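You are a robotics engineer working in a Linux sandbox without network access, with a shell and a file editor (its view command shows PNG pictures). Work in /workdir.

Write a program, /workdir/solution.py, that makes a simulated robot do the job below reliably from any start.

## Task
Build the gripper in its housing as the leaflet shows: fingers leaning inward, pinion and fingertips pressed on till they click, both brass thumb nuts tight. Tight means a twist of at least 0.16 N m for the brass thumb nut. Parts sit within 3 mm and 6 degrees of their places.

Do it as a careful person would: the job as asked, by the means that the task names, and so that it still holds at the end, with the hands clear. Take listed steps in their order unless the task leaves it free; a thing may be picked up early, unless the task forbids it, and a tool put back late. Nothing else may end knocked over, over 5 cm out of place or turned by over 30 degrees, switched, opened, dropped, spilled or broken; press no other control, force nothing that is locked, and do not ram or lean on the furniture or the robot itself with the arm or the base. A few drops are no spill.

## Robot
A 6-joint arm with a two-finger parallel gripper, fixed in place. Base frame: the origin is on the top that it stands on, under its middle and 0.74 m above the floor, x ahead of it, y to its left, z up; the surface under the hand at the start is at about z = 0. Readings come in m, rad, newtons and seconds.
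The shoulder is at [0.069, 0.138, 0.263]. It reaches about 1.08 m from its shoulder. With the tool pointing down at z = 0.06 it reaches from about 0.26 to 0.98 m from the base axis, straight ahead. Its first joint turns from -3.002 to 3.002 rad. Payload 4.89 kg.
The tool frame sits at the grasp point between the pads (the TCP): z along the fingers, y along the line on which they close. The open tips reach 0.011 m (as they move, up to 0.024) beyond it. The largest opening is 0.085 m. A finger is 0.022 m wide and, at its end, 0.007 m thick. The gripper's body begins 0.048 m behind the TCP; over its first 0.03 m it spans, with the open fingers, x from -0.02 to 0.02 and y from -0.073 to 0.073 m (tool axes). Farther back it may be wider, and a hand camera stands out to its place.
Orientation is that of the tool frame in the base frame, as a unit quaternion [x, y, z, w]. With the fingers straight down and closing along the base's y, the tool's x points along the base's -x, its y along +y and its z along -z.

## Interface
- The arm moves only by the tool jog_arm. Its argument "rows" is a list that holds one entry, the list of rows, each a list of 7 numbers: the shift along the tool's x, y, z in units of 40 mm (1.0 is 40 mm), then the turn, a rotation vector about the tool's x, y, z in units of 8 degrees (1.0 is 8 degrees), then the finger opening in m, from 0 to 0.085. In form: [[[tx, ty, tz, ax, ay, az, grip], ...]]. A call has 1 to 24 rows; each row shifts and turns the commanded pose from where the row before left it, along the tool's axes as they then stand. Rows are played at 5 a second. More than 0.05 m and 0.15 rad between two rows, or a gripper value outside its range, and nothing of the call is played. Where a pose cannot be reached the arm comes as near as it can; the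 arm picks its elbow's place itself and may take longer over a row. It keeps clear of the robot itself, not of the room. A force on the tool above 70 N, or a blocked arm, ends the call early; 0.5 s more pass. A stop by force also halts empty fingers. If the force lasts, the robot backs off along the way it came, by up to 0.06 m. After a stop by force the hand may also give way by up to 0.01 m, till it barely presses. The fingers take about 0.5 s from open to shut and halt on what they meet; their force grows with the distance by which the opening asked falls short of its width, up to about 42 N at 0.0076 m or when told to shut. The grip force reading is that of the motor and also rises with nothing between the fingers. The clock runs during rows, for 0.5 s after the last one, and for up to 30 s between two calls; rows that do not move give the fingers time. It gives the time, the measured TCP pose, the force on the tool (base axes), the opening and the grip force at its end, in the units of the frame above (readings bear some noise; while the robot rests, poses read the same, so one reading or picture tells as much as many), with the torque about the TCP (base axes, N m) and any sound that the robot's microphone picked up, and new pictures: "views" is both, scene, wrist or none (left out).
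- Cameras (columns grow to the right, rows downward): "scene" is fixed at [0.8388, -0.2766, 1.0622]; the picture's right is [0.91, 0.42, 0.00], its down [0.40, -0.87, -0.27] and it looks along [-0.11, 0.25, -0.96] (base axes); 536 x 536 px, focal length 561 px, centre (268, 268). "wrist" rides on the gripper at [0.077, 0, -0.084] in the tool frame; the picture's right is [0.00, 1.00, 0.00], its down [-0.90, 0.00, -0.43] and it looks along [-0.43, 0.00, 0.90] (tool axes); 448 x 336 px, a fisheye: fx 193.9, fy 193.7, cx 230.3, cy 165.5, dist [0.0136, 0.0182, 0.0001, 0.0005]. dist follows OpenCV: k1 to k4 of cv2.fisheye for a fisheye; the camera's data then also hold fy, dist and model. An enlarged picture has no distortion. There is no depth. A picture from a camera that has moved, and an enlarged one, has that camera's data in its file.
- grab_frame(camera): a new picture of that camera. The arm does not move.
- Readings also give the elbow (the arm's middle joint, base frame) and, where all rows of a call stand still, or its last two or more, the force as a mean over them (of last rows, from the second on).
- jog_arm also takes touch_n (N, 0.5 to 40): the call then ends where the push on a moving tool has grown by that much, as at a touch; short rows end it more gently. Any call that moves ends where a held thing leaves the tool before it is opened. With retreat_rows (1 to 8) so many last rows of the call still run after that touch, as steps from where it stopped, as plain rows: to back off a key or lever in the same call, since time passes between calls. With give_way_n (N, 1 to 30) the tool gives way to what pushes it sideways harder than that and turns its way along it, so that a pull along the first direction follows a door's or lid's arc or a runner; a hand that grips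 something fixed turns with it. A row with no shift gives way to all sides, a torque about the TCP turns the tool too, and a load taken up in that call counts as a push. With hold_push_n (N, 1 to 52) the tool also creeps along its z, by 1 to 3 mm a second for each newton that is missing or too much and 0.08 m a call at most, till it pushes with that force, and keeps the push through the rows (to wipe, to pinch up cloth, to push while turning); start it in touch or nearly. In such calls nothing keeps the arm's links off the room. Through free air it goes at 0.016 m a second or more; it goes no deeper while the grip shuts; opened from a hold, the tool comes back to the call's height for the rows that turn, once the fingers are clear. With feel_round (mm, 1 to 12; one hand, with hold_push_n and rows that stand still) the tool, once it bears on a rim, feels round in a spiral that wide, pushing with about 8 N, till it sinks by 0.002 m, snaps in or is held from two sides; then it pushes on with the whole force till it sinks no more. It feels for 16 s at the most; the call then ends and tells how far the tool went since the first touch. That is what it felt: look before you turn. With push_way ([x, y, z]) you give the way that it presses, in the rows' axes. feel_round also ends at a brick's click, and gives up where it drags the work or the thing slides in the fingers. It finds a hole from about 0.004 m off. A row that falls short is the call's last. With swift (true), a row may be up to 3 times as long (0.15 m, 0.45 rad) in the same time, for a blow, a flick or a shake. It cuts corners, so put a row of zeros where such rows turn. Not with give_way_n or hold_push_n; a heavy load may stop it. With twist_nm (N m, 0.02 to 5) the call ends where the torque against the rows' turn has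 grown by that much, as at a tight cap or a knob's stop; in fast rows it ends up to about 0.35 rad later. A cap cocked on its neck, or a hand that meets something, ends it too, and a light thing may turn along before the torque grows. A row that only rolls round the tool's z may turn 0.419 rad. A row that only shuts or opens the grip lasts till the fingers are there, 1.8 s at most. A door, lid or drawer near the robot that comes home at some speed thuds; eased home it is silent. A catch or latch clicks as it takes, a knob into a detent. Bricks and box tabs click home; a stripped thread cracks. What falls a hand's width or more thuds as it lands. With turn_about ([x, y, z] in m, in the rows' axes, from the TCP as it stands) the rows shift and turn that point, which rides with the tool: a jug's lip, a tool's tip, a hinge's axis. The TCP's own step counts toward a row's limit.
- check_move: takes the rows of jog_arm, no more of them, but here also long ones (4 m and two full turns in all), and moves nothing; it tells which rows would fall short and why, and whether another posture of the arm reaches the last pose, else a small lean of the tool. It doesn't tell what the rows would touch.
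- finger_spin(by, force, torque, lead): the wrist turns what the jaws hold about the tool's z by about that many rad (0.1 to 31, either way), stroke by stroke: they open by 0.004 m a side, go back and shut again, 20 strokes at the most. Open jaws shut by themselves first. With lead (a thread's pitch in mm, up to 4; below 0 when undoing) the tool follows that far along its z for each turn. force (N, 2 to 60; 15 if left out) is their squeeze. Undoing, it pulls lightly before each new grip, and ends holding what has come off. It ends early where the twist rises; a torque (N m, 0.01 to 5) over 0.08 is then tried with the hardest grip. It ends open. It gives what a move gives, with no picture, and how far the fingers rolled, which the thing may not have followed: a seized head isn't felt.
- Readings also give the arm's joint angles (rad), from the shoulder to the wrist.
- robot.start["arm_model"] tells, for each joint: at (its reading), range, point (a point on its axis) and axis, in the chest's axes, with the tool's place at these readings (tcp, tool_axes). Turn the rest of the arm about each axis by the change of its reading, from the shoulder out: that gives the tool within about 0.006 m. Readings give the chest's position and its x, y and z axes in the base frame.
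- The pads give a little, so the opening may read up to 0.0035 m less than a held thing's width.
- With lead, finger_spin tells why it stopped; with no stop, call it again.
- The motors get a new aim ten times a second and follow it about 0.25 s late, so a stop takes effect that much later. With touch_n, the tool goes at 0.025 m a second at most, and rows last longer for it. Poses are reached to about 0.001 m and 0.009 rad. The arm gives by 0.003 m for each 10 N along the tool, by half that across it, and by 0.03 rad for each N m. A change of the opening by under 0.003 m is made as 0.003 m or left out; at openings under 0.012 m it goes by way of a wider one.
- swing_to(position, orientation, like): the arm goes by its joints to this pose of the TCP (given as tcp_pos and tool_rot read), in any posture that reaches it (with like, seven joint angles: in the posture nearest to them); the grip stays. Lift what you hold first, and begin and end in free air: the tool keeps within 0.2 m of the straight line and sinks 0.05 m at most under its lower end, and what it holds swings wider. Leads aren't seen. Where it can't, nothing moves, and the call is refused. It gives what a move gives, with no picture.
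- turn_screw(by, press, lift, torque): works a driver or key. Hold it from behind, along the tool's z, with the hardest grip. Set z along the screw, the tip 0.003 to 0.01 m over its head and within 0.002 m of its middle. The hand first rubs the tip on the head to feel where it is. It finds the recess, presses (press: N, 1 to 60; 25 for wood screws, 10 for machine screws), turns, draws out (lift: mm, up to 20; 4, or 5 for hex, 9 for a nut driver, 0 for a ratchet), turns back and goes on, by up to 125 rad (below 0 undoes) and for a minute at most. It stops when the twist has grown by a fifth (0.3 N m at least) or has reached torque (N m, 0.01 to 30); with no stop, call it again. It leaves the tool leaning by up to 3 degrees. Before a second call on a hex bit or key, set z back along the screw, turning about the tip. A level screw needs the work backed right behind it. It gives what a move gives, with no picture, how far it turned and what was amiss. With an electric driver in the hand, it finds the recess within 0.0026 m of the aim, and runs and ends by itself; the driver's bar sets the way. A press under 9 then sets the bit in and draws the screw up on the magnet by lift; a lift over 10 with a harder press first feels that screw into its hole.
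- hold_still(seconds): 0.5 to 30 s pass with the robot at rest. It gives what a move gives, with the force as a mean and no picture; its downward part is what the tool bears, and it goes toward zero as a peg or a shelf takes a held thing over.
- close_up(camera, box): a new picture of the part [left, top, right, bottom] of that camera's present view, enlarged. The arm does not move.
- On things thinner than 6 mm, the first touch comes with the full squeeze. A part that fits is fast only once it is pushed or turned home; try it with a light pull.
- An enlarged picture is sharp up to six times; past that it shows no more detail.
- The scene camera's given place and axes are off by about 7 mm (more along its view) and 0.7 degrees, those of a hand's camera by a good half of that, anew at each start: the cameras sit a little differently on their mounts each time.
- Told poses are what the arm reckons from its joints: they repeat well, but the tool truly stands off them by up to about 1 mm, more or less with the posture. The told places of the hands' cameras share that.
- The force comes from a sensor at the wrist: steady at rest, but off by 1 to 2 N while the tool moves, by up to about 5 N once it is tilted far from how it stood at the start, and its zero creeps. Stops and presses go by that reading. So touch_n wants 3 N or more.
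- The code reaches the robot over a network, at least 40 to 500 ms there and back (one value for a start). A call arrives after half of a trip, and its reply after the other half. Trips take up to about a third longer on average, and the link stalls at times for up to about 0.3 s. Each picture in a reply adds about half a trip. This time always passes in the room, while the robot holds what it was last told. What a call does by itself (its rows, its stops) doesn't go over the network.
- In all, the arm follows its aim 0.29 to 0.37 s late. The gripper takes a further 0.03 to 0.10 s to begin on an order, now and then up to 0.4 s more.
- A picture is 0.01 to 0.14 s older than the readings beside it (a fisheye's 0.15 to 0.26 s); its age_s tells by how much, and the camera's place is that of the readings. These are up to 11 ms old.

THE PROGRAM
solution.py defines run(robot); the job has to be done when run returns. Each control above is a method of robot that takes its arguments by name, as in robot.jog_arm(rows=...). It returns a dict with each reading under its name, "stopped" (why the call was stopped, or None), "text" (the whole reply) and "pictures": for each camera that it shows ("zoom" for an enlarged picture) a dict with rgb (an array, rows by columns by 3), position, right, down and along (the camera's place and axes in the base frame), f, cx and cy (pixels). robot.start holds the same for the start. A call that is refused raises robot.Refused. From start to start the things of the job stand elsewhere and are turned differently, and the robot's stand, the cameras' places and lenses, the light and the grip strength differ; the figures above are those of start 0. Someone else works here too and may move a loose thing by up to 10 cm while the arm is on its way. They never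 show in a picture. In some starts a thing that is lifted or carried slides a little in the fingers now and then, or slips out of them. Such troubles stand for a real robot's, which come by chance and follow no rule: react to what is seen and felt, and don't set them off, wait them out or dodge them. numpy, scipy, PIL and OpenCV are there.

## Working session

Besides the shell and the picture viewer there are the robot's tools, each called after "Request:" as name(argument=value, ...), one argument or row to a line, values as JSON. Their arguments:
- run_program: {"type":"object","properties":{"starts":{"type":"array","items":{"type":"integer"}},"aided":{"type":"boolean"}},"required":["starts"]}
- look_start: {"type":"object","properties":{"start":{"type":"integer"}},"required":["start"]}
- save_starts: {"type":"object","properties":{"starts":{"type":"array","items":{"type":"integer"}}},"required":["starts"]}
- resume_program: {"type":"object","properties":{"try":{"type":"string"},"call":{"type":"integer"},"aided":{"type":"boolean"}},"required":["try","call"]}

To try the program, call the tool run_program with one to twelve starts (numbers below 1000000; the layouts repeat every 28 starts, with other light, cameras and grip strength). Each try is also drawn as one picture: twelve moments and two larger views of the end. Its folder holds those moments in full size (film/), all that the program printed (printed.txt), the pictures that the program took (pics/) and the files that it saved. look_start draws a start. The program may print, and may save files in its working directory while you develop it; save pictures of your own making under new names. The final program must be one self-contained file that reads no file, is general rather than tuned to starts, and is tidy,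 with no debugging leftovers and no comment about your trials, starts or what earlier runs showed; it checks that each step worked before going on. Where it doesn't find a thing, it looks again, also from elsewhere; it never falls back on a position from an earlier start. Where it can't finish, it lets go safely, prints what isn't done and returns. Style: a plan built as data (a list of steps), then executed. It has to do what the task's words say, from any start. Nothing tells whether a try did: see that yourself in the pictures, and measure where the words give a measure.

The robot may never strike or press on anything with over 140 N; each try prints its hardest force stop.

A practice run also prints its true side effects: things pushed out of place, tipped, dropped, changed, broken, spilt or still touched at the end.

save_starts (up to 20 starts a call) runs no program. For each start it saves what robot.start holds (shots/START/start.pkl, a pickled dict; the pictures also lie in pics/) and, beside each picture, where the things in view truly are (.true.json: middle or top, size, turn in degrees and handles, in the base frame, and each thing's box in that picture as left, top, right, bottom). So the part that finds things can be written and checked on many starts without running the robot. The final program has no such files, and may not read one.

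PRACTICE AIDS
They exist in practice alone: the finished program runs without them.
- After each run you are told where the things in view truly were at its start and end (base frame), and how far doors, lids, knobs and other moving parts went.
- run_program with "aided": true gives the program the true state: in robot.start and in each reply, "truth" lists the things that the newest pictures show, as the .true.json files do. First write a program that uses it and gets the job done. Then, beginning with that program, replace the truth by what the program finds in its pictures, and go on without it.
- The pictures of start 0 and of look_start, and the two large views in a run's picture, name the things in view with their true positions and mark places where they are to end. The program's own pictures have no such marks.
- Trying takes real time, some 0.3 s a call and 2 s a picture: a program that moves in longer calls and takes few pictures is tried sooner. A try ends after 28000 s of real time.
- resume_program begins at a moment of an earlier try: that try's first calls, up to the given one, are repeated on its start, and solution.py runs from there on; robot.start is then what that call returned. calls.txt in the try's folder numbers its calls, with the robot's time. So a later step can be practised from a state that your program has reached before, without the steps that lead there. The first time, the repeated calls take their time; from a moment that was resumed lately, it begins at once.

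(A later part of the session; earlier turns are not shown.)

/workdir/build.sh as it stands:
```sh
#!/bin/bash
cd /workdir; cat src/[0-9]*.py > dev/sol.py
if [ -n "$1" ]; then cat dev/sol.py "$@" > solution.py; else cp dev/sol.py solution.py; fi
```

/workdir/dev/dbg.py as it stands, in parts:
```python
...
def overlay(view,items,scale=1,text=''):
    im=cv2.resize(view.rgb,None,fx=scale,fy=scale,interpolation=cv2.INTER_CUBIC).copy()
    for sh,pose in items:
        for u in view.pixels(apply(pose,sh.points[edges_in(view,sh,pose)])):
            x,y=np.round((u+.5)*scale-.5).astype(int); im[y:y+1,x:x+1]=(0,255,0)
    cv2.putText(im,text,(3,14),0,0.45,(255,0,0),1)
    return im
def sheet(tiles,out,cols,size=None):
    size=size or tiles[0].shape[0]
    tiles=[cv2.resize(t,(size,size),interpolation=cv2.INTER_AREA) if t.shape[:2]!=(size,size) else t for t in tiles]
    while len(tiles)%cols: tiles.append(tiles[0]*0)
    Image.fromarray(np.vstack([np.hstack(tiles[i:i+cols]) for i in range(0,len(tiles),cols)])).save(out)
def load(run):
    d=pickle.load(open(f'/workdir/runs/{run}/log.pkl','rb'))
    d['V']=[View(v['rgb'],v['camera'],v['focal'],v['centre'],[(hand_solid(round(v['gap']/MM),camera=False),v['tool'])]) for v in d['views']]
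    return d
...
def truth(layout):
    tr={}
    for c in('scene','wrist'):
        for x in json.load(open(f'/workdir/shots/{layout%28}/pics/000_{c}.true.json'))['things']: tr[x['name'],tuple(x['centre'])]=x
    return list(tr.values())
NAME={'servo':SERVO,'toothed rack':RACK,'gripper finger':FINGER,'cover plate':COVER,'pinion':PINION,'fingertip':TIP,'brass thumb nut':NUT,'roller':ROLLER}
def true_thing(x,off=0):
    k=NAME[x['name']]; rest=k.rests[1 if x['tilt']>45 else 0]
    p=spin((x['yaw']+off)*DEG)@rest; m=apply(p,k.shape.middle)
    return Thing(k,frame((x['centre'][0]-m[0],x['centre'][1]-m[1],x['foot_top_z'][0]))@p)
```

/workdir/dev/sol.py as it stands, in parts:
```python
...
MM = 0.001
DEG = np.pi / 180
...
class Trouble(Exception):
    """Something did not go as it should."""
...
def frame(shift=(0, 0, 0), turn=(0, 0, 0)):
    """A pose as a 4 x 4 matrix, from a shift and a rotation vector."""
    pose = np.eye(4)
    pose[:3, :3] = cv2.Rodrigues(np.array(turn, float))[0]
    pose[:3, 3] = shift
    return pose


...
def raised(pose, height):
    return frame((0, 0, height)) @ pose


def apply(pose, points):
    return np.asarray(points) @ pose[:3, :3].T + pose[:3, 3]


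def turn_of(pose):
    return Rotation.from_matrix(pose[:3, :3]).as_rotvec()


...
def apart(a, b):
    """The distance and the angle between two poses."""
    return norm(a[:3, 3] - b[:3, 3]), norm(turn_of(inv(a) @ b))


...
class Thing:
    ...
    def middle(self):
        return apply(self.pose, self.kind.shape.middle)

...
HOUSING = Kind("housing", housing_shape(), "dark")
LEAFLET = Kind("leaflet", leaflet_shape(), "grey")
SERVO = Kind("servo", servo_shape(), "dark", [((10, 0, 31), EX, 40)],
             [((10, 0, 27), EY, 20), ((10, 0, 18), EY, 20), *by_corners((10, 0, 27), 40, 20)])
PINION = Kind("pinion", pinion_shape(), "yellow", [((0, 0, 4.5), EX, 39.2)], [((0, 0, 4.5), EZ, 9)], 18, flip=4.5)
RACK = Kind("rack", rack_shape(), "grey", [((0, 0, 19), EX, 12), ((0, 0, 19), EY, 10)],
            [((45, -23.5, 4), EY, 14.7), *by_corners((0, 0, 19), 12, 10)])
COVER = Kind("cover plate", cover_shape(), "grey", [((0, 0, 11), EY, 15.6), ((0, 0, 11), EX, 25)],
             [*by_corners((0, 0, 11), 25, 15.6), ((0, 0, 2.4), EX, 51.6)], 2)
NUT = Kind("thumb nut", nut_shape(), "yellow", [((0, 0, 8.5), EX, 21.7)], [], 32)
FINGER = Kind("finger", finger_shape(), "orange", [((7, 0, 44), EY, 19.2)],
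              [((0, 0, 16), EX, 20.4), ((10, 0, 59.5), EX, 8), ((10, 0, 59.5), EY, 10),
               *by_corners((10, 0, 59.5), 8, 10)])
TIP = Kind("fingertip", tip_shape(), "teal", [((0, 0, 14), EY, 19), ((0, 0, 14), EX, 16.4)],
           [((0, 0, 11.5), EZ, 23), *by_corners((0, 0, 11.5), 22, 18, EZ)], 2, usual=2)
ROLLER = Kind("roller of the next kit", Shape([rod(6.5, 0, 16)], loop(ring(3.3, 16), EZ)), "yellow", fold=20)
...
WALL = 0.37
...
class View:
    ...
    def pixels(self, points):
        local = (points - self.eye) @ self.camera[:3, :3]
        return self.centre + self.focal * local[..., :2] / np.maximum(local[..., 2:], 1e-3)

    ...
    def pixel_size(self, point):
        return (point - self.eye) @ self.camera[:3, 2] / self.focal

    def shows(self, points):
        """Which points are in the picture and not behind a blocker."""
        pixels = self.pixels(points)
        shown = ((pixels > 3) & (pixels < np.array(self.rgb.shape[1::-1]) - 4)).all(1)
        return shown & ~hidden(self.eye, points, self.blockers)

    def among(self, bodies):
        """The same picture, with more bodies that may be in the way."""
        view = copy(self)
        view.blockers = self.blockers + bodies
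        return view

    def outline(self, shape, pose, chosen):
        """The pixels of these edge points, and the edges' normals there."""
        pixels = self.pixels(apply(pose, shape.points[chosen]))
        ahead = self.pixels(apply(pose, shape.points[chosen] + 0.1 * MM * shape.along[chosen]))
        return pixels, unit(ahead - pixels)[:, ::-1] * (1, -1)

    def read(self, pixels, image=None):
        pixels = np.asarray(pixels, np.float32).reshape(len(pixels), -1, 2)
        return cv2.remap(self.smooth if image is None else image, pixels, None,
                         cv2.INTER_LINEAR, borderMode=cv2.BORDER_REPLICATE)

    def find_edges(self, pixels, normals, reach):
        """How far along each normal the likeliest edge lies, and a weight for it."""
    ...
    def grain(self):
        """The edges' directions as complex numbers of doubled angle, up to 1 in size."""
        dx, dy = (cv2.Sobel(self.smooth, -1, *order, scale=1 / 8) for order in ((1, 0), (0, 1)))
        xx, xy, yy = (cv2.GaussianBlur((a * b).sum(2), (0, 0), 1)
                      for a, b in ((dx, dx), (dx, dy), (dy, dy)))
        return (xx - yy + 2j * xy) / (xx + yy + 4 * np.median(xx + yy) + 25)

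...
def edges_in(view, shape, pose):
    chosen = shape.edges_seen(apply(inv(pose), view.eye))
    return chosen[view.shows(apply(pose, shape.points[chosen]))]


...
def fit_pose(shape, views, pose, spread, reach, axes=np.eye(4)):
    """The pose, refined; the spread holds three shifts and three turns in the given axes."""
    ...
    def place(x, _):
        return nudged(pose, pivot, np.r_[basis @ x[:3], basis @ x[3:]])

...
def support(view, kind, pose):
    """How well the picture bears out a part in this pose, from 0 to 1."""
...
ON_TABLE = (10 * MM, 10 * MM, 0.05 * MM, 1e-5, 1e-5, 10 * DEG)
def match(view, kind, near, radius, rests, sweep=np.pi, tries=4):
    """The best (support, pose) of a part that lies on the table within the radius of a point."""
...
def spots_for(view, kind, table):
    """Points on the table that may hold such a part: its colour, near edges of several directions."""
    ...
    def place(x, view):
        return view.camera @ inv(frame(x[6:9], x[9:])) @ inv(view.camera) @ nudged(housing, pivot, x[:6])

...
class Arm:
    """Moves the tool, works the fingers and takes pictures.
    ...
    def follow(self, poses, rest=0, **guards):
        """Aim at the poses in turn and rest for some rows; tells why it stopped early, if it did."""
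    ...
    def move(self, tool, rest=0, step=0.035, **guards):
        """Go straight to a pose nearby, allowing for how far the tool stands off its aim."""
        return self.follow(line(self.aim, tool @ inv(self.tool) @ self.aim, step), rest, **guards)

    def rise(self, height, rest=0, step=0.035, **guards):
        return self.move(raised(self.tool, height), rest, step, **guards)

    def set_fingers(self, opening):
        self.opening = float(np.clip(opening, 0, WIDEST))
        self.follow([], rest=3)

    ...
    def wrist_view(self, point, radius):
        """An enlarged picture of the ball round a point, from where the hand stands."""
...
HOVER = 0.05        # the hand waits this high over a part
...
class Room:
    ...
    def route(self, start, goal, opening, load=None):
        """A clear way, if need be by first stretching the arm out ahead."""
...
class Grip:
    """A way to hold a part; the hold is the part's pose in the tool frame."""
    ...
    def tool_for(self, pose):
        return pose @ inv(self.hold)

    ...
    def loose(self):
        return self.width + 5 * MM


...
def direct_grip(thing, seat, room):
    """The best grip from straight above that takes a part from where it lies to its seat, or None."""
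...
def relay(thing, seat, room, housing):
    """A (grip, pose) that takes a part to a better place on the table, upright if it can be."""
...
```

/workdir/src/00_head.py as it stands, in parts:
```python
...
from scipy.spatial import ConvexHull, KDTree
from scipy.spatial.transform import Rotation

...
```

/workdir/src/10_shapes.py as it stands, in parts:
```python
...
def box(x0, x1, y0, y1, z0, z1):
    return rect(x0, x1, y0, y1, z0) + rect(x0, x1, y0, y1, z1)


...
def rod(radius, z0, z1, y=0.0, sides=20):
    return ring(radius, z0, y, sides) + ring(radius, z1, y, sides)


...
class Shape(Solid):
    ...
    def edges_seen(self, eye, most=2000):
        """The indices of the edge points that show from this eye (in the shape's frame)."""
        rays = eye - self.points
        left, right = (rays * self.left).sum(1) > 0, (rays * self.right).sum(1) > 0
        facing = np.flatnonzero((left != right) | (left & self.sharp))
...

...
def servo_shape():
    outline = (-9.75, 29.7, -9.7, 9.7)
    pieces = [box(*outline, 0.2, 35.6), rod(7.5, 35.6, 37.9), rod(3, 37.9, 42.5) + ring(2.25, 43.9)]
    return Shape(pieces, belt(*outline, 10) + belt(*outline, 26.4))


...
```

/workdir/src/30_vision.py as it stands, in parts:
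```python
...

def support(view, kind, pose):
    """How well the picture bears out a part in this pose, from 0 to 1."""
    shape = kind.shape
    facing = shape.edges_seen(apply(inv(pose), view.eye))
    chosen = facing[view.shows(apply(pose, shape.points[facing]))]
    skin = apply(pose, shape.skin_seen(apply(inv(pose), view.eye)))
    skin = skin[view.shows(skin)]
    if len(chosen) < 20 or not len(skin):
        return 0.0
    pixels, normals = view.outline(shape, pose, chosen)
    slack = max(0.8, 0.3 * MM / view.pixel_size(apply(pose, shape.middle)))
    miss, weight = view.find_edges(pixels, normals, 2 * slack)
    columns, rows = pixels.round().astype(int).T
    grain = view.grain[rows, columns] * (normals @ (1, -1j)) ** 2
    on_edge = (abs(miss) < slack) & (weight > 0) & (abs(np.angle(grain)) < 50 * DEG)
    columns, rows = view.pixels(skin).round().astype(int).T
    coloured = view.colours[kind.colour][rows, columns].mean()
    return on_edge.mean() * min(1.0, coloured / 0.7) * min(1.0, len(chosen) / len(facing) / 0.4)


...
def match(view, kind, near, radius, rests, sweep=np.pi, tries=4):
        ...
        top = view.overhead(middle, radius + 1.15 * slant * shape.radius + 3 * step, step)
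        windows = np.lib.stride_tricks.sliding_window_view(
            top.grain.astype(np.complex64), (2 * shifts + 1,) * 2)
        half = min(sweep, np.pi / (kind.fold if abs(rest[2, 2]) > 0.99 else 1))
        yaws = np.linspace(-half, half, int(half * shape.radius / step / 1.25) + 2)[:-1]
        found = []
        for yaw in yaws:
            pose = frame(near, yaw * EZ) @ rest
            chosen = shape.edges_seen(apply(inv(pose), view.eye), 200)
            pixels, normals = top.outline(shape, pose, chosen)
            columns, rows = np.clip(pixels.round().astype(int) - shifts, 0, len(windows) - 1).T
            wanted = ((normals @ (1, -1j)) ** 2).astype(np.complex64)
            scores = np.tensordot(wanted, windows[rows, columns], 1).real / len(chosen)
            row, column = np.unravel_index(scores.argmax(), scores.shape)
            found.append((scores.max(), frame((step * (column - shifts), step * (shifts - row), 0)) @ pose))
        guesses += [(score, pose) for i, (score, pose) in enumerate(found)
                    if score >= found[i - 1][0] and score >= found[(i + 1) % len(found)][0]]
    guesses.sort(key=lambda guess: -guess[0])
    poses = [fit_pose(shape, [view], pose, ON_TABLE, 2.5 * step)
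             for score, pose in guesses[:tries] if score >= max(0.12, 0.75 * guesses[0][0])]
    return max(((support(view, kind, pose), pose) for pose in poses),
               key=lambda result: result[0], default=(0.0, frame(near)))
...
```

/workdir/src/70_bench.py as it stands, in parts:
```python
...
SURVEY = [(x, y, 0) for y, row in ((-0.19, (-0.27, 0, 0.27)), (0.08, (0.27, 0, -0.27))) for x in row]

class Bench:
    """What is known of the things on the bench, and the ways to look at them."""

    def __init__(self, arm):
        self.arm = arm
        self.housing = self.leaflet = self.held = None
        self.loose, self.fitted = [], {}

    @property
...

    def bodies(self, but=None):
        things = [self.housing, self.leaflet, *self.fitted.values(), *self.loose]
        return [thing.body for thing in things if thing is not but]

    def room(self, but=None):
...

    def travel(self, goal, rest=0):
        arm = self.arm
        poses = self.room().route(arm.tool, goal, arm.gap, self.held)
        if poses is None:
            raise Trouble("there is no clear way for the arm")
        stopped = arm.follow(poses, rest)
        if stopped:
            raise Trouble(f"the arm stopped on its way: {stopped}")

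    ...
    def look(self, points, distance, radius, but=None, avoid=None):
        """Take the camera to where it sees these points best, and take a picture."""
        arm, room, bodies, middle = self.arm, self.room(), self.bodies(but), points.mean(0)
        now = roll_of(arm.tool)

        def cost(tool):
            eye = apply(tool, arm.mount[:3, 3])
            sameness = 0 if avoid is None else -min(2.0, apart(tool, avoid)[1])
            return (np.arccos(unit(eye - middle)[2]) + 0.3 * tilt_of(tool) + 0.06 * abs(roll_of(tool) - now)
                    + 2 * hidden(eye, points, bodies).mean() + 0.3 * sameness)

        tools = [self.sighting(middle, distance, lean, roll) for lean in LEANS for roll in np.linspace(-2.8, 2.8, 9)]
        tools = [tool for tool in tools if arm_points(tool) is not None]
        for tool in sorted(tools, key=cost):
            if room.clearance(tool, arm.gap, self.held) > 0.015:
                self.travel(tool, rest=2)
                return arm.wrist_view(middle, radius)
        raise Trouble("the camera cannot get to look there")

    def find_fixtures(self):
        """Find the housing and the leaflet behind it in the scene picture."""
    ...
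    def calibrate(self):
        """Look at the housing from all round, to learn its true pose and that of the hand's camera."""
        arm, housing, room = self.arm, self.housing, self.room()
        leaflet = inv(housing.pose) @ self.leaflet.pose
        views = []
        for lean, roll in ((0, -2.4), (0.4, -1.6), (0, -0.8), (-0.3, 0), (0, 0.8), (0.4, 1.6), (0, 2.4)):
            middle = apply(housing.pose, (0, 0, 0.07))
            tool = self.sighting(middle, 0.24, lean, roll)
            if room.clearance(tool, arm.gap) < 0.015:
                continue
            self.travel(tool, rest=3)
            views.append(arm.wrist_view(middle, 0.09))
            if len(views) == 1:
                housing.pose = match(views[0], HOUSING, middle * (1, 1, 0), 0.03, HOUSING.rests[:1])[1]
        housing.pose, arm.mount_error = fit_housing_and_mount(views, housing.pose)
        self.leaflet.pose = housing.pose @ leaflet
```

```bash
cd /workdir && python3 - <<'EOF'
p='/workdir/src/70_bench.py'; s=open(p).read()
s=s.replace('''class Bench:''','''FAINT, CLEAR = 0.3, 0.5                 # the support for a part that may be there, and for one that is
SOUGHT = (FINGER, TIP, PINION, NUT, ROLLER, SERVO, RACK, COVER)


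def overlap(a, b):
    inside = a.kind.shape.distance(apply(inv(a.pose) @ b.pose, b.kind.shape.cloud))
    return inside.min() < -1.5 * MM or norm(a.middle - b.middle) < 0.01


class Bench:''')
s=s.replace('''        self.loose, self.fitted = [], {}
''','''        self.loose, self.fitted = [], []
        self.fallen = set()     # the kinds of which a part may lie any way up
''')
s=s.replace('''    def bodies(self, but=None):
        things = [self.housing, self.leaflet, *self.fitted.values(), *self.loose]
        return [thing.body for thing in things if thing is not but]
''','''    def fixed_bodies(self):
        return [thing.body for thing in (self.housing, self.leaflet, *self.fitted)]

    def bodies(self, but=None):
        return self.fixed_bodies() + [thing.body for thing in self.loose if thing is not but]
''')
s=s.replace('''    def travel(self, goal, rest=0):
        arm = self.arm
        poses = self.room().route(arm.tool, goal, arm.gap, self.held)
        if poses is None:
            raise Trouble("there is no clear way for the arm")
        stopped = arm.follow(poses, rest)
''','''    def travel(self, goal):
        arm = self.arm
        poses = self.room().route(arm.aim, goal, max(arm.gap, arm.opening), self.held)
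        if poses is None:
            raise Trouble("there is no clear way for the arm")
        stopped = arm.follow(poses, rest=2)
''')
s=s.replace("self.travel(tool, rest=2)","self.travel(tool)").replace("self.travel(tool, rest=3)","self.travel(tool)")
s=s.rstrip()+'''

    def notice(self, view):
        """Bring the list of loose parts up to date with a picture."""
        view = view.among(self.fixed_bodies())
        for thing in list(self.loose):
            shape = thing.kind.shape
            if view.shows(apply(thing.pose, shape.cloud)).mean() > 0.9:
                thing.pose = fit_pose(shape, [view], thing.pose, ON_TABLE, 3 * MM)
                thing.support = support(view, thing.kind, thing.pose)
                if thing.support < CLEAR:
                    self.loose.remove(thing)
        view = view.among([thing.body for thing in self.loose if thing.support >= CLEAR])
        for kind in SOUGHT:
            rests = kind.rests if kind in self.fallen else kind.rests[:kind.usual]
            for spot in spots_for(view, kind, self.table):
                x, y, _ = apply(inv(self.housing.pose), spot)
                if -0.53 < x < 0.47 and abs(y) < WALL:
                    quality, pose = match(view, kind, spot, 0.005 + 0.4 * kind.shape.radius, rests)
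                    if self.enter(Thing(kind, pose, quality)) and quality >= CLEAR:
                        view = view.among([(kind.shape, pose)])

    def enter(self, thing):
        """Add a part to the loose ones, unless something likelier has its place."""
        rivals = [other for other in self.loose if overlap(thing, other)]
        if thing.support < FAINT or any(other.support > thing.support for other in rivals):
            return False
        self.loose = [other for other in self.loose if other not in rivals] + [thing]
        return True

    def survey(self, shift=(0, 0, 0), until=None):
        """Look over the table round the housing, if wanted only till a part of some kind is seen."""
        for spot in SURVEY:
            self.notice(self.look(apply(self.housing.pose, [np.add(spot, shift)]), 0.34, 0.19))
            if any(thing.kind is until and thing.support >= CLEAR for thing in self.loose):
                return

    def inspect(self, guess):
        """Look closely at a part and its neighbours; gives the part as it really lies (or None), and the picture."""
        kind, radius = guess.kind, guess.kind.shape.radius
        self.notice(self.look(apply(guess.pose, kind.shape.skin[::8]), 0.2, 0.11, but=guess))
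        guess = min((thing for thing in self.loose if thing.kind is kind and norm(thing.middle - guess.middle) < 0.03),
                    key=lambda thing: norm(thing.middle - guess.middle), default=guess)
        self.loose = [thing for thing in self.loose if thing is not guess]
        sure = [thing.body for thing in self.loose if thing.support >= CLEAR and not overlap(thing, guess)]
        view = self.arm.wrist_view(guess.middle, radius + 0.015).among(self.fixed_bodies() + sure)
        quality, pose = match(view, kind, np.r_[guess.middle[:2], self.table], 0.008, kind.rests, tries=8)
        if quality < CLEAR:
            return None, view
        thing = Thing(kind, pose, quality)
        self.loose = [other for other in self.loose if not overlap(thing, other)] + [thing]
        return thing, view

    def find(self, kind):
        """A loose part of this kind and a close picture of it."""
        for shift in (None, (0, 0, 0), (-0.1, 0.08, 0), (0.08, -0.06, 0)):
            if shift:
                self.survey(shift, until=kind)
                self.fallen.add(kind)
            for _ in range(5):
                guesses = [thing for thing in self.loose if thing.kind is kind]
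                if guesses:
                    thing, view = self.inspect(max(guesses, key=lambda thing: thing.support))
                    if thing:
                        return thing, view
        raise Trouble(f"no {kind.name} is to be seen")


'''
open(p,'w').write(s)
EOF
cat > src/80_work.py <<'EOF'
# ---------------------------------------------------------------- handling the parts

SQUEEZE = 8 * MM    # the opening asked falls short of the width by this much
IN_FINGERS = (3 * MM, 0.3 * MM, 3 * MM, 0.3 * DEG, 5 * DEG, 0.5 * DEG)
IN_PLACE = (2 * MM, 2 * MM, 2 * MM, 2 * DEG, 2 * DEG, 3 * DEG)
NEARLY_KNOWN = (MM, MM, MM, 0.1 * DEG, 0.1 * DEG, 0.3 * DEG)
RIM = 0.0795        # the height of the housing's walls


class Worker:
    """Takes parts from the table and puts them into the housing."""

    def __init__(self, bench):
        self.bench, self.arm = bench, bench.arm
        self.grip = None
        self.seats = {}     # for each step that is done: where its part was meant to go, and the part

    def fetch(self, kind, seat):
        """Take a part so that it can go on its seat, first moving it to a better place if need be."""
        bench = self.bench
        thing, view = bench.find(kind)
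        for _ in range(5):
            room = bench.room(but=thing)
            grip = direct_grip(thing, seat, room)
            if grip:
                return self.take(thing, grip, view)
            grip, pose = relay(thing, seat, room, bench.housing.pose)
            self.take(thing, grip, view)
            self.set_down(pose)
            thing, view = bench.inspect(bench.loose[-1])
            if not thing:
                thing, view = bench.find(kind)
        raise Trouble(f"the {kind.name} does not come to lie handy")

    def take(self, thing, grip, top_view):
        bench, arm, shape = self.bench, self.arm, thing.kind.shape
        arm.opening = grip.wide
        bench.travel(raised(grip.tool_for(thing.pose), HOVER))
        view = arm.wrist_view(thing.middle, shape.radius + 0.012).among(bench.bodies(but=thing))
        pose = fit_pose(shape, [top_view, view], thing.pose, (3 * MM, 3 * MM, MM, 1e-5, 1e-5, 5 * DEG), 2 * MM)
        if support(view, thing.kind, pose) < 0.35:
            raise Trouble(f"the {thing.kind.name} is not where it was")
        thing.pose = pose
        if arm.move(grip.tool_for(pose), rest=1, touch_n=8):
            raise Trouble(f"the hand met something on its way to the {thing.kind.name}")
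        arm.set_fingers(max(0, grip.width - SQUEEZE))
        if not -4 * MM < arm.gap - grip.width < 2.5 * MM:
            raise Trouble(f"the fingers did not close on the {thing.kind.name}")
        bench.loose.remove(thing)
        hold = grip.hold.copy()
        hold[[0, 2], 3] = (inv(arm.tool) @ pose)[[0, 2], 3]
        bench.held, self.grip = Thing(thing.kind, hold), grip
        self.see_held()
        if arm.rise(HOVER):
            raise Trouble(f"the {thing.kind.name} did not come up")

    def see_held(self):
        """Take a picture of the part in the fingers, and learn how it lies in them."""
        arm, held = self.arm, self.bench.held
        shape = held.kind.shape
        view = arm.wrist_view(apply(arm.tool, held.middle), shape.radius + 0.008).among(self.bench.fixed_bodies())
        pose = fit_pose(shape, [view], arm.tool @ held.pose, IN_FINGERS, 2 * MM, arm.tool)
        held.support = support(view, held.kind, pose)
        held.pose = inv(arm.tool) @ pose

    def see_housing(self):
        """How far the housing seems to be off its known pose from where the hand stands."""
        bench, arm, housing = self.bench, self.arm, self.bench.housing.pose
        view = arm.wrist_view(apply(housing, (0, 0, 0.07)), 0.085).among([thing.body for thing in bench.fitted])
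        if bench.held:
            view = view.among([(bench.held.kind.shape, arm.tool @ bench.held.pose)])
        return fit_pose(HOUSING.shape, [view], housing, NEARLY_KNOWN, 1.5 * MM) @ inv(housing)

    def let_go(self, opening):
        """Open the fingers and rise; gives the part as it was left."""
        arm, held = self.arm, self.bench.held
        thing = Thing(held.kind, arm.tool @ held.pose)
        arm.set_fingers(opening)
        self.bench.held = None
        return thing

    def set_down(self, pose):
        bench, arm, held = self.bench, self.arm, self.bench.held
        bench.travel(raised(pose, 0.025) @ inv(held.pose))
        self.see_held()
        arm.move(raised(pose, 0.01) @ inv(held.pose))
        arm.move(raised(pose, -3 * MM) @ inv(held.pose), step=2 * MM, touch_n=3)
        self.let_go(self.grip.wide)
        bench.loose.append(Thing(held.kind, pose))
        arm.rise(HOVER)

    def line_up(self, seat, depth):
        """Bring the held part to just over its seat; gives the seat as the camera sees it from there."""
        bench, arm, held = self.bench, self.arm, self.bench.held
        clear = max(depth, bench.table + RIM - seat[2, 3]) + 0.015
        bench.travel(raised(seat, clear) @ inv(held.pose))
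        for _ in range(4):
            self.see_held()
            seen = self.see_housing() @ seat
            goal = raised(seen, depth + 4 * MM)
            distance, angle = apart(arm.tool @ held.pose, goal)
            if distance < 0.35 * MM and angle < 0.5 * DEG:
                break
            if arm.move(goal @ inv(held.pose), rest=2, touch_n=5):
                raise Trouble(f"the {held.kind.name} met something over its seat")
        return seen


EOF
cat > dev/log.py <<'EOF'


# ---- dev logging
import pickle, time, base64
np.set_printoptions(precision=2, suppress=True, linewidth=170)
LOG, CHECK, TAG = [], {}, ['']
ALLK = {k.name: k for k in (*SOUGHT, HOUSING, LEAFLET)}
class Counted:
    def __init__(self, robot, n=0):
        self.r, self.n, self.start, self.Refused, self.t = robot, n, robot.start, robot.Refused, 0
    def __getattr__(self, name):
        def f(**k):
            self.n += 1
            r = getattr(self.r, name)(**k)
            self.t = r.get('time_s', self.t); self.last = r
            if name not in ('jog_arm', 'close_up', 'grab_frame') or r['stopped'] or r.get('sound') or 'hold_push_n' in k or VERBOSE[0]:
                extra = {a: b for a, b in r.items() if a not in ('stopped', 'text', 'pictures', 'time_s', 'tcp_pos', 'tool_rot', 'force', 'torque', 'finger_gap', 'grasp_force', 'joint angles', 'elbow', 'chest position', 'chest axes', 'truth')}
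                if name != 'close_up': print(f'   #{self.n} {name}', {a: b for a, b in k.items() if a != 'rows'}, '|', r['stopped'], '|', extra, 'z %.1f' % (r['tcp_pos'][2] * 1000), 'F', r['force'], 'gap %.1f' % (r['finger_gap'] * 1000))
            return r
        return f
VERBOSE = [False]
_wv = Arm.wrist_view
def _logged(self, point, radius):
    import sys
    v = _wv(self, point, radius)
    f = sys._getframe(1); tag = f.f_code.co_name + '<' + f.f_back.f_code.co_name
    LOG.append(dict(rgb=v.rgb, camera=v.camera, focal=v.focal, centre=v.centre + 0.5, tool=self.tool, gap=self.gap, t=self.robot.t, n=self.robot.n, tag=tag, step=TAG[0]))
    return v
Arm.wrist_view = _logged
def six(p): return np.r_[p[:3, 3] / MM, turn_of(p) / DEG]
def pack(t): return t and (t.kind.name, t.pose, t.support)
def unpack(t): return t and Thing(ALLK[t[0]], t[1], t[2])
def checkpoint(w, name):
    b, a = w.bench, w.arm
    CHECK[name] = pickle.dumps(dict(n=a.robot.n, housing=pack(b.housing), leaflet=pack(b.leaflet), held=pack(b.held), loose=[pack(t) for t in b.loose],
        seats={k: (s, pack(t)) for k, (s, t) in w.seats.items()}, fallen=[k.name for k in b.fallen], grip=w.grip and vars(w.grip),
        arm={k: v for k, v in vars(a).items() if k not in ('robot', 'lens')}, lens={**a.lens, 'rgb': np.zeros((336, 448, 0))}))
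    print(f'== {name} call {a.robot.n} t {a.robot.t} cpu {time.process_time():.0f}')
def restore(robot, blob):
    c = pickle.loads(base64.b64decode(blob))
    a = Arm.__new__(Arm); vars(a).update(c['arm']); a.robot = Counted(robot, c['n']); a.lens = c['lens']
    b = Bench(a); w = Worker(b)
    b.housing, b.leaflet, b.held, b.loose = unpack(c['housing']), unpack(c['leaflet']), unpack(c['held']), [unpack(t) for t in c['loose']]
    w.seats = {k: (s, unpack(t)) for k, (s, t) in c['seats'].items()}; b.fitted = [t for _, t in w.seats.values()]
    b.fallen = {ALLK[k] for k in c['fallen']}; w.grip = c['grip'] and Grip(**c['grip'])
    return w
def dump(**k):
    pickle.dump(dict(views=LOG, check=CHECK, **k), open('log.pkl', 'wb'))
_sh = Worker.see_held
def _see_held(self):
    h = self.bench.held; before = h.pose
    _sh(self); LOG[-1].update(kind=h.kind.name, before=before, after=h.pose)
    print('   held', np.r_[(h.pose - before)[:3, 3] / MM, turn_of(h.pose @ inv(before)) / DEG], 'q %.2f gap %.1f' % (h.support, self.arm.gap / MM))
Worker.see_held = _see_held
_so = Worker.see_housing
def _see_housing(self):
    off = _so(self); H = self.bench.housing.pose @ frame((0, 0, 0.07))
    print('   housing', six(inv(H) @ off @ H)); return off
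Worker.see_housing = _see_housing
_in = Bench.inspect
def _inspect(self, guess):
    t, v = _in(self, guess); LOG[-1].update(found=pack(t))
    print('   inspect', guess.kind.name, 'q %.2f' % guess.support, '->', t and ('%.2f' % t.support, t.middle / MM, 'up %.2f' % t.pose[2, 2], 'yaw %.0f' % (turn_of(t.pose)[2] / DEG))); return t, v
Bench.inspect = _inspect
def show_loose(b):
    print('loose:', '; '.join('%s %.2f (%.0f %.0f)' % (t.kind.name[-5:], t.support, *t.middle[:2] / MM) for t in b.loose if t.kind is not ROLLER))
EOF
cat > dev/e7.py <<'EOF'
def run(robot):
    arm = Arm(Counted(robot)); b = Bench(arm); w = Worker(b)
    try:
        b.find_fixtures(); b.calibrate(); b.survey(); show_loose(b)
        checkpoint(w, 'surveyed')
        seat = b.housing.pose @ frame((0, 0, 0.032))
        w.fetch(SERVO, seat)
        checkpoint(w, 'fetched')
        seen = w.line_up(seat, 0.0142)
        checkpoint(w, 'lined')
        VERBOSE[0] = True
        arm.move(raised(seen, -6 * MM) @ inv(b.held.pose), step=3 * MM, touch_n=5)
        print(arm.robot.last['text'])
        print('at', six(inv(seen) @ arm.tool @ b.held.pose))
    finally:
        dump(H=b.housing.pose, L=b.leaflet.pose, E=arm.mount_error)
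EOF
cat > resume.py <<'EOF'
import sys,pickle,base64
d=pickle.load(open(f'/workdir/runs/{sys.argv[1]}/log.pkl','rb')); c=d['check'][sys.argv[2]]
open('/workdir/dev/blob.py','w').write('BLOB = %r\n'%base64.b64encode(c).decode())
print('resume',sys.argv[1],'call',pickle.loads(c)['n'])
EOF
./build.sh dev/log.py dev/e7.py; python3 -c "import solution"; cat /tmp/a.txt; echo; cat /tmp/b.txt
```

```text
0 rvo(40,11) ion(39,11) ack>15/15(12,11) ack(12,11) ate>25/25(15,11) nut(21,11) nut>25/25(21,11) ger(19,11) ger(19,11) tip>45/45(19,11) tip>15/15>45/45(19,11) 61s
1 rvo(40,11) ion(39,11) ack(12,11) ack(12,11) ate(15,11) nut(21,11) nut>15/15(21,11) ger(19,11) ger(19,11) tip>45/45(19,11) tip>0/0>45/45(19,11) 47s

0 rvo(40,11) ion(39,11) ack>15/15(12,11) ack(12,11) ate>25/25(15,11) nut(21,11) nut>25/25(21,11) ger(19,11) ger(19,11) tip>0/0>35/55(19,11) tip>15/15>45/45(19,11) 52s
1 rvo(40,11) ion(39,11) ack(12,11) ack(12,11) ate(15,11) nut(21,11) nut>15/15(21,11) ger(19,11) ger(19,11) tip>0/0>45/45(19,11) tip>0/0>45/45(19,11) 46s
```

Request:
run_program(
  starts=[8],
)

```text
start 8: the program ran to its end; ended at 138 s after 52 calls; force stops 0; side effects: gr servo is still touched; picture: runs/017_start8/film.png
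truly, at the start (base frame, m): servo middle [0.573, -0.185, 0.022], turned -48.0 degrees; toothed rack middle [0.743, 0.135, 0.016], turned 19.0 degrees; gripper finger middle [0.76, -0.048, 0.032], turned -69.0 degrees; toothed rack middle [0.873, -0.154, 0.016], turned 96.0 degrees; gripper finger middle [0.625, 0.1, 0.032], turned -5.0 degrees; cover plate middle [0.861, 0.01, 0.009], turned 170.0 degrees; pinion middle [0.588, -0.119, 0.005], turned 111.0 degrees; fingertip middle [0.814, -0.11, 0.008], turned -147.0 degrees; fingertip middle [0.625, -0.038, 0.008], turned 19.0 degrees; brass thumb nut middle [0.887, 0.11, 0.007], turned -132.0 degrees; brass thumb nut middle [0.952, -0.032, 0.007], turned -110.0 degrees
truly, at the end (base frame, m): servo middle [0.72, 0.03, 0.054], turned 0.0 degrees; toothed rack middle [0.743, 0.135, 0.016], turned 19.0 degrees; gripper finger middle [0.76, -0.048, 0.032], turned -69.0 degrees; toothed rack middle [0.873, -0.154, 0.016], turned 96.0 degrees; cover plate middle [0.861, 0.01, 0.009], turned 170.0 degrees; pinion middle [0.588, -0.119, 0.005], turned 111.0 degrees; fingertip middle [0.814, -0.11, 0.008], turned -147.0 degrees; fingertip middle [0.625, -0.038, 0.008], turned 19.0 degrees; brass thumb nut middle [0.887, 0.11, 0.007], turned -132.0 degrees; brass thumb nut middle [0.952, -0.032, 0.007], turned -110.0 degrees; leaflet middle [0.701, 0.313, 0.133], turned -1.0 degrees; roller middle [1.07, -0.06, 0.008], turned 0.0 degrees; roller middle [1.093, -0.015, 0.008], turned 0.0 degrees; roller middle [1.115, -0.06, 0.008], turned 0.0 degrees; roller middle [1.138, -0.015, 0.008], turned 0.0 degrees; lobed disc middle [1.15, 0.08, 0.01], turned 12.0 degrees
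loose: servo 0.59 (573 -184); inger 0.76 (760 -46); ertip 0.54 (815 -109); ertip 0.52 (630 -39); plate 0.63 (860 11); b nut 0.67 (952 -30); rack 0.45 (873 -153); b nut 0.72 (885 111); b nut 0.38 (599 -115); servo 0.43 (699 95); rack 0.51 (743 136); inger 0.86 (623 102)
== surveyed call 28 t 86.5 cpu 35
   inspect servo q 0.49 -> ('0.58', array([ 573.23, -184.24,   22.91]), 'up 1.00', 'yaw -48')
   held [ 0.18  0.1   0.42  0.12  0.12 -0.09] q 0.74 gap 40.0
== fetched call 38 t 117.3 cpu 39
   held [-0.08 -0.02 -1.48 -0.03 -1.43 -0.16] q 0.62 gap 40.0
   housing [-0.05 -0.36 -0.48  0.03 -0.02  0.03]
   held [-0.57  0.04  1.38  0.07  0.6   0.1 ] q 0.75 gap 40.0
   housing [-0.06 -0.33 -0.74  0.03 -0.03  0.04]
   held [-0.08 -0.02  0.2   0.06  0.08  0.03] q 0.78 gap 40.0
   housing [ 0.03 -0.12 -0.93  0.03 -0.03  0.03]
   held [-0.   -0.07 -0.12  0.01 -0.15  0.02] q 0.71 gap 40.0
   housing [-0.07 -0.16 -0.9   0.03 -0.03  0.02]
== lined call 51 t 134.7 cpu 40
   #52 jog_arm {'touch_n': 5} | stopped in row 9: the force on the tool changed by as much as was asked; the commanded pose now lies on the row's line, as far along as the tool got | {"joints allow a turn about the tool's z of": [4.712, -1.222], 'stopped in row 9': "the force on the tool changed by as much as was asked; the commanded pose now lies on the row's line, as far along as the tool got"} z 80.5 F [0.0, 0.1, 0.8] gap 40.0
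time_s: 137.4
tcp_pos: [0.7205, 0.0307, 0.0805]
tool_rot: [0.708, -0.706, 0.002, 0.004]
force: [0.0, 0.1, 0.8]
torque: [0.0, 0.01, 0.0]
finger_gap: 0.04
grasp_force: 33.9
joint angles: [-0.154, 0.675, 0.0, 1.662, 2.337, 1.58, -1.73]
elbow: [0.3239, -0.034, 0.5948]
joints allow a turn about the tool's z of: [4.712, -1.222]
chest position: [0.0, 0.0001, 0.263]
chest axes: [[1.0, 0.0, 0.0], [0.0, 1.0, 0.0], [0.0, 0.0, 1.0]]
stopped in row 9: the force on the tool changed by as much as was asked; the commanded pose now lies on the row's line, as far along as the tool got
at [ 0.58 -0.13  0.26  0.16 -0.13  0.2 ]
```

```bash
cd /workdir/dev && timeout 200 python3 - <<'EOF'
from dbg import *
d=load('017_start8'); T=[]
for v,m in zip(d['V'],d['views']):
    if 'survey' in m['tag'] and len(T)<2: T.append(overlay(v,[],text=m['tag']))
for v,m in list(zip(d['V'],d['views']))[13:]:
    it=[]
    if 'after' in m: it=[(SERVO.shape,m['tool']@m['after'])]
    elif m.get('found'): it=[(SERVO.shape,m['found'][1])]
    T.append(overlay(v,it,text=m['tag']))
sheet(T[:9],'/tmp/m.png',3)
print(d['H'][:3,3]*1000,d['E'][:3,3]*1000,turn_of(d['E'])/DEG)
print({round(x['foot_top_z'][0],3) for i in range(28) for x in truth(i) if x['name'] in NAME})
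EOF
```

```text
[709.75  31.14   0.86] [-0.56  1.66  0.7 ] [-0.38 -0.47  0.01]
{0.0}
```

View /tmp/m.png

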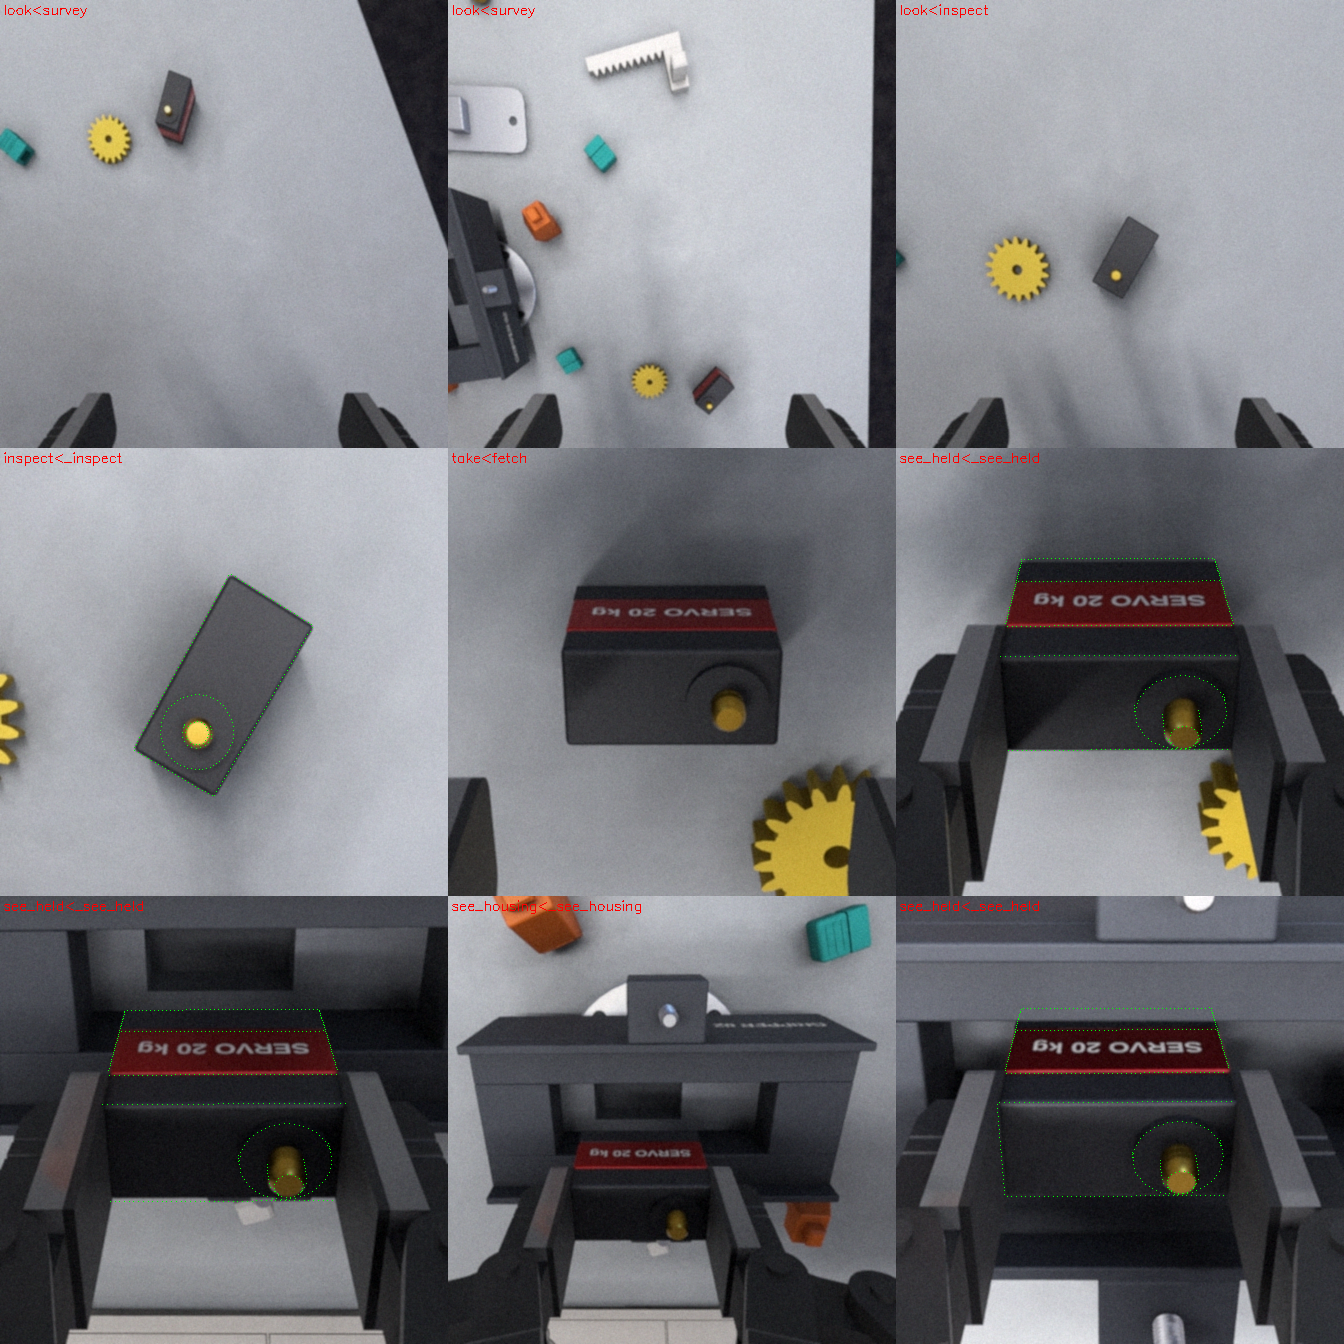

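```bash
cd /workdir/dev && timeout 200 python3 - <<'EOF'
from dbg import *
d=load('017_start8'); T=[]
p=true_thing([x for x in truth(8) if x['name']=='pinion'][0])
for v,m in zip(d['V'],d['views']):
    if 'look' in m['tag'] and v.shows(p.middle[None])[0]:
        for s in spots_for(v,PINION,0):
            if norm(s[:2]-p.middle[:2])<0.03:
                q,pose=match(v,PINION,s,0.013,PINION.rests[:1]); print(m['tag'],(s-p.middle)*1000,q,(pose[:3,3]-p.middle)*1000,v.pixel_size(p.middle)*1000)
                sh=PINION.shape; ch=edges_in(v,sh,pose); px,n=v.outline(sh,pose,ch); miss,w=v.find_edges(px,n,1.6)
                c,r=px.round().astype(int).T; g=v.grain[r,c]*(n@(1,-1j))**2
                print('  miss ok',(abs(miss)<.8).mean(),'w',(w>0).mean(),'dir',(abs(np.angle(g))<50*DEG).mean())
                u=v.pixels(p.middle); im=overlay(v,[(sh,pose)],6); x,y=(u*6).astype(int); T.append(im[max(0,y-220):y+220,max(0,x-220):x+220])
sheet(T,'/tmp/m.png',3,440)
EOF
cat /tmp/a.txt; echo; cat /tmp/b.txt
```

```text
look<survey [-0.93  1.09 -4.5 ] 0.39969135802469136 [-1.09  1.3  -4.5 ] 0.9348650816394699
  miss ok 0.8317901234567902 w 0.9953703703703703 dir 0.4444444444444444
look<survey [12.63  0.47 -4.5 ] 0.39969135802469136 [-1.09  1.3  -4.5 ] 0.9348650816394699
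  miss ok 0.8317901234567902 w 0.9953703703703703 dir 0.4444444444444444
look<survey [-0.75  1.2  -4.5 ] 0.11826347305389222 [-1.31  4.34 -4.5 ] 1.1041000640029563
  miss ok 0.562874251497006 w 0.9116766467065869 dir 0.2559880239520958
look<inspect [-0.05  0.86 -4.5 ] 0.4947839046199702 [-0.42  0.51 -4.5 ] 0.6412752307951225
  miss ok 0.8032786885245902 w 0.9850968703427719 dir 0.5484351713859911
0 rvo(40,11) ion(39,11) ack>15/15(12,11) ack(12,11) ate>25/25(15,11) nut(21,11) nut>25/25(21,11) ger(19,11) ger(19,11) tip>45/45(19,11) tip>15/15>45/45(19,11) 61s
1 rvo(40,11) ion(39,11) ack(12,11) ack(12,11) ate(15,11) nut(21,11) nut>15/15(21,11) ger(19,11) ger(19,11) tip>45/45(19,11) tip>0/0>45/45(19,11) 47s
2 rvo>0/0(40,11) ion(39,11) ack(12,11) ack(12,11) ate(15,11) nut(21,11) nut(21,11) ger>15/15(19,11) ger(19,11) tip>0/0>45/45(19,11) tip>25/25>35/55(19,11) 82s
3 rvo>0/0(40,11) ion(39,11) ack>25/25(12,11) ack>25/25(12,11) ate(15,11) nut(21,11) nut(21,11) ger(19,11) ger(19,11) tip>45/45(19,11) tip>45/45(19,11) 52s
4 rvo(40,11) ion(39,11) ack(12,11) ack(12,11) ate(15,11) nut(21,11) nut>15/15(21,11) ger(19,11) ger(19,11) tip>0/0>35/55(19,11) tip>45/45(19,11) 49s
5 rvo(40,11) ion(39,11) ack(12,11) ack(12,11) ate(15,11) nut>15/15(21,11) nut>35/35(21,11) ger(19,11) ger(19,11) tip>15/15>45/45(19,11) tip>45/45(19,11) 67s

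0 rvo(40,11) ion(39,11) ack>15/15(12,11) ack(12,11) ate>25/25(15,11) nut(21,11) nut>25/25(21,11) ger(19,11) ger(19,11) tip>0/0>35/55(19,11) tip>15/15>45/45(19,11) 52s
1 rvo(40,11) ion(39,11) ack(12,11) ack(12,11) ate(15,11) nut(21,11) nut>15/15(21,11) ger(19,11) ger(19,11) tip>0/0>45/45(19,11) tip>0/0>45/45(19,11) 46s
2 rvo>0/0(40,11) ion(39,11) ack(12,11) ack(12,11) ate(15,11) nut(21,11) nut(21,11) ger>15/15(19,11) ger(19,11) tip>45/45(19,11) tip>15/15>45/45(19,11) 63s
3 rvo>0/0(40,11) ion(39,11) ack>25/25(12,11) ack>25/25(12,11) ate(15,11) nut(21,11) nut(21,11) ger(19,11) ger(19,11) tip>0/0>35/55(19,11) tip>35/55(19,11) 66s
4 rvo(40,11) ion(39,11) ack(12,11) ack(12,11) ate(15,11) nut(21,11) nut>15/15(21,11) ger(19,11) ger(19,11) tip>0/0>35/55(19,11) tip>45/45(19,11) 50s
5 rvo(40,11) ion(39,11) ack(12,11) ack(12,11) ate(15,11) nut>15/15(21,11) nut>35/35(21,11) ger(19,11) ger(19,11) tip>45/45(19,11) tip>15/15>35/55(19,11) 59s
6 rvo(40,11) ion(39,11) ack(12,11) ack(12,11) ate(15,11) nut>15/15(21,11) nut(21,11) ger(19,11) ger>0/0(19,11) tip>45/45(19,11) tip>0/0>45/45(19,11) 53s
```

```bash
cd /workdir && pkill -f t8.py; cp /tmp/a.txt /tmp/a0.txt; python3 - <<'EOF'
p='/workdir/src/30_vision.py'; s=open(p).read()
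s=s.replace('''def support(view, kind, pose):''','''def counter_grain(pixels, normals, blur):
    """The conjugate of the grain that these edges would give in a picture with this much blur."""
    weights = np.exp(-cdist(pixels, pixels, "sqeuclidean").astype(np.float32) / (2 * blur ** 2))
    return weights @ ((normals @ (1, -1j)) ** 2).astype(np.complex64) / weights.sum(1)


def support(view, kind, pose):''')
s=s.replace('''    facing = shape.edges_seen(apply(inv(pose), view.eye))
    chosen = facing[view.shows''','''    facing = shape.edges_seen(apply(inv(pose), view.eye), 900)
    chosen = facing[view.shows''')
s=s.replace('''    grain = view.grain[rows, columns] * (normals @ (1, -1j)) ** 2
    on_edge = (abs(miss) < slack) & (weight > 0) & (abs(np.angle(grain)) < 50 * DEG)
''','''    wanted = counter_grain(pixels, normals, 1.6)
    aligned = (abs(np.angle(view.grain[rows, columns] * wanted)) < 50 * DEG) | (abs(wanted) < 0.3)
    on_edge = (abs(miss) < slack) & (weight > 0) & aligned
''')
s=s.replace('''shape.edges_seen(apply(inv(pose), view.eye), 200)''','''shape.edges_seen(apply(inv(pose), view.eye), 200 + 30 * kind.fold)''')
s=s.replace('''            wanted = ((normals @ (1, -1j)) ** 2).astype(np.complex64)
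            scores = np.tensordot(wanted, windows[rows, columns], 1).real / len(chosen)
''','''            wanted = counter_grain(pixels, normals, 1.6 * max(1, view.pixel_size(middle) / step))
            scores = np.tensordot(wanted, windows[rows, columns], 1).real / abs(wanted).sum()
''')
open(p,'w').write(s)
p='/workdir/src/00_head.py'; s=open(p).read()
s=s.replace("from scipy.spatial.transform","from scipy.spatial.distance import cdist\nfrom scipy.spatial.transform")
open(p,'w').write(s)
p='/workdir/src/10_shapes.py'; s=open(p).read()
s=s.replace("box(*outline, 0.2, 35.6), rod(7.5, 35.6, 37.9), rod(3","box(*outline, 0.2, 35.6), rod(3")
open(p,'w').write(s)
p='/workdir/src/70_bench.py'; s=open(p).read()
s=s.replace('''                if thing.support < CLEAR:
                    self.loose.remove(thing)''','''                if thing.support < FAINT:
                    self.loose.remove(thing)''')
open(p,'w').write(s)
EOF
./build.sh; cd dev; cat > t5.py <<'EOF'
from dbg import *
for run in sys.argv[1:]:
    s=int(run.split('start')[1]); d=load(run); tr=[x for x in truth(s) if x['name'] in NAME and x['name']!='roller']; t=time.time()
    b=Bench(None); b.housing=Thing(HOUSING,d['H']); b.leaflet=Thing(LEAFLET,d['L'])
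    V=d['V'][-6:] if 'tag' not in d['views'][0] else [v for v,m in zip(d['V'],d['views']) if 'survey' in m['tag']][:6]
    for v in V: b.notice(v)
    out=[]; rest=list(b.loose)
    for x in tr:
        m=[f for f in rest if f.kind is NAME[x['name']] and norm(f.middle-x['centre'])<0.007]
        if m:
            rest.remove(m[0]); yaw=(turn_of(m[0].pose@inv(true_thing(x).pose))[2]/DEG)
            out.append('%s%d%s'%(m[0].kind.name[-3:],m[0].support*100,'' if m[0].kind.fold>1 or abs(yaw)<10 else '(%d)'%yaw))
        else: out.append('MISS-'+x['name'])
    print(run,'%.0fs'%(time.time()-t),' '.join(out),'\n   FP',[(f.kind.name[-5:],round(f.support*100),*(apply(inv(d['H']),f.middle)[:2]*1000).round().astype(int).tolist()) for f in rest if f.kind is not ROLLER or apply(inv(d['H']),f.middle)[0]<0.35],flush=True)
EOF
timeout 500 python3 t5.py 017_start8 016_start{23,2,11,18,0,26}
```

```text
017_start8 22s rvo66 MISS-toothed rack ger80 ack55 ger57 ate63 MISS-pinion tip51 tip53 nut71 nut66 
   FP [('b nut', 43, -111, -146), ('servo', 41, -15, 63)]
016_start23 27s rvo66 ack63 ger67 ack49 ger67 ate68 ion47 tip62 tip53 nut82 nut86 
   FP [('inger', 31, 427, 55), ('plate', 37, 464, 196), ('servo', 31, -37, 42), ('rack', 44, 44, 30)]
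016_start2 18s rvo84(179) ack56 ger77 ack84 ger77 ate88 ion50 tip62 tip51 nut78 nut73 
   FP [('inger', 32, 420, 38), ('rack', 30, 445, 199), ('servo', 42, 36, 41)]
016_start11 21s rvo65(-179) ack68 ger74 ack47 ger58 ate85 ion53 tip56 tip60 nut75 nut90 
   FP [('inger', 33, 427, 53), ('plate', 55, 39, 25), ('servo', 34, -73, 33)]
016_start18 23s rvo72 ack54 ger70 ack61 ger65 ate66 MISS-pinion tip61 tip50 nut83 nut91 
   FP [('plate', 34, 462, 196), ('rack', 35, -65, 30), ('rack', 43, 45, 30)]
016_start0 37s rvo50(-179) ack37 ger64 ack60 ger68 ate84 MISS-pinion tip47 tip55 nut88 nut69 
   FP [('plate', 48, 153, 202), ('rack', 42, -58, 30)]
016_start26 29s rvo84 ack50 ger73 MISS-toothed rack ger60 ate61 ion55 tip48 tip57 nut94 nut83 
   FP [('t kit', 33, 304, 93), ('t kit', 41, 305, 146), ('rack', 56, 480, 325), ('rack', 39, 331, 347), ('plate', 45, 455, 224), ('servo', 43, -36, 42), ('servo', 40, 39, 42), ('rack', 31, -75, 10)]
```

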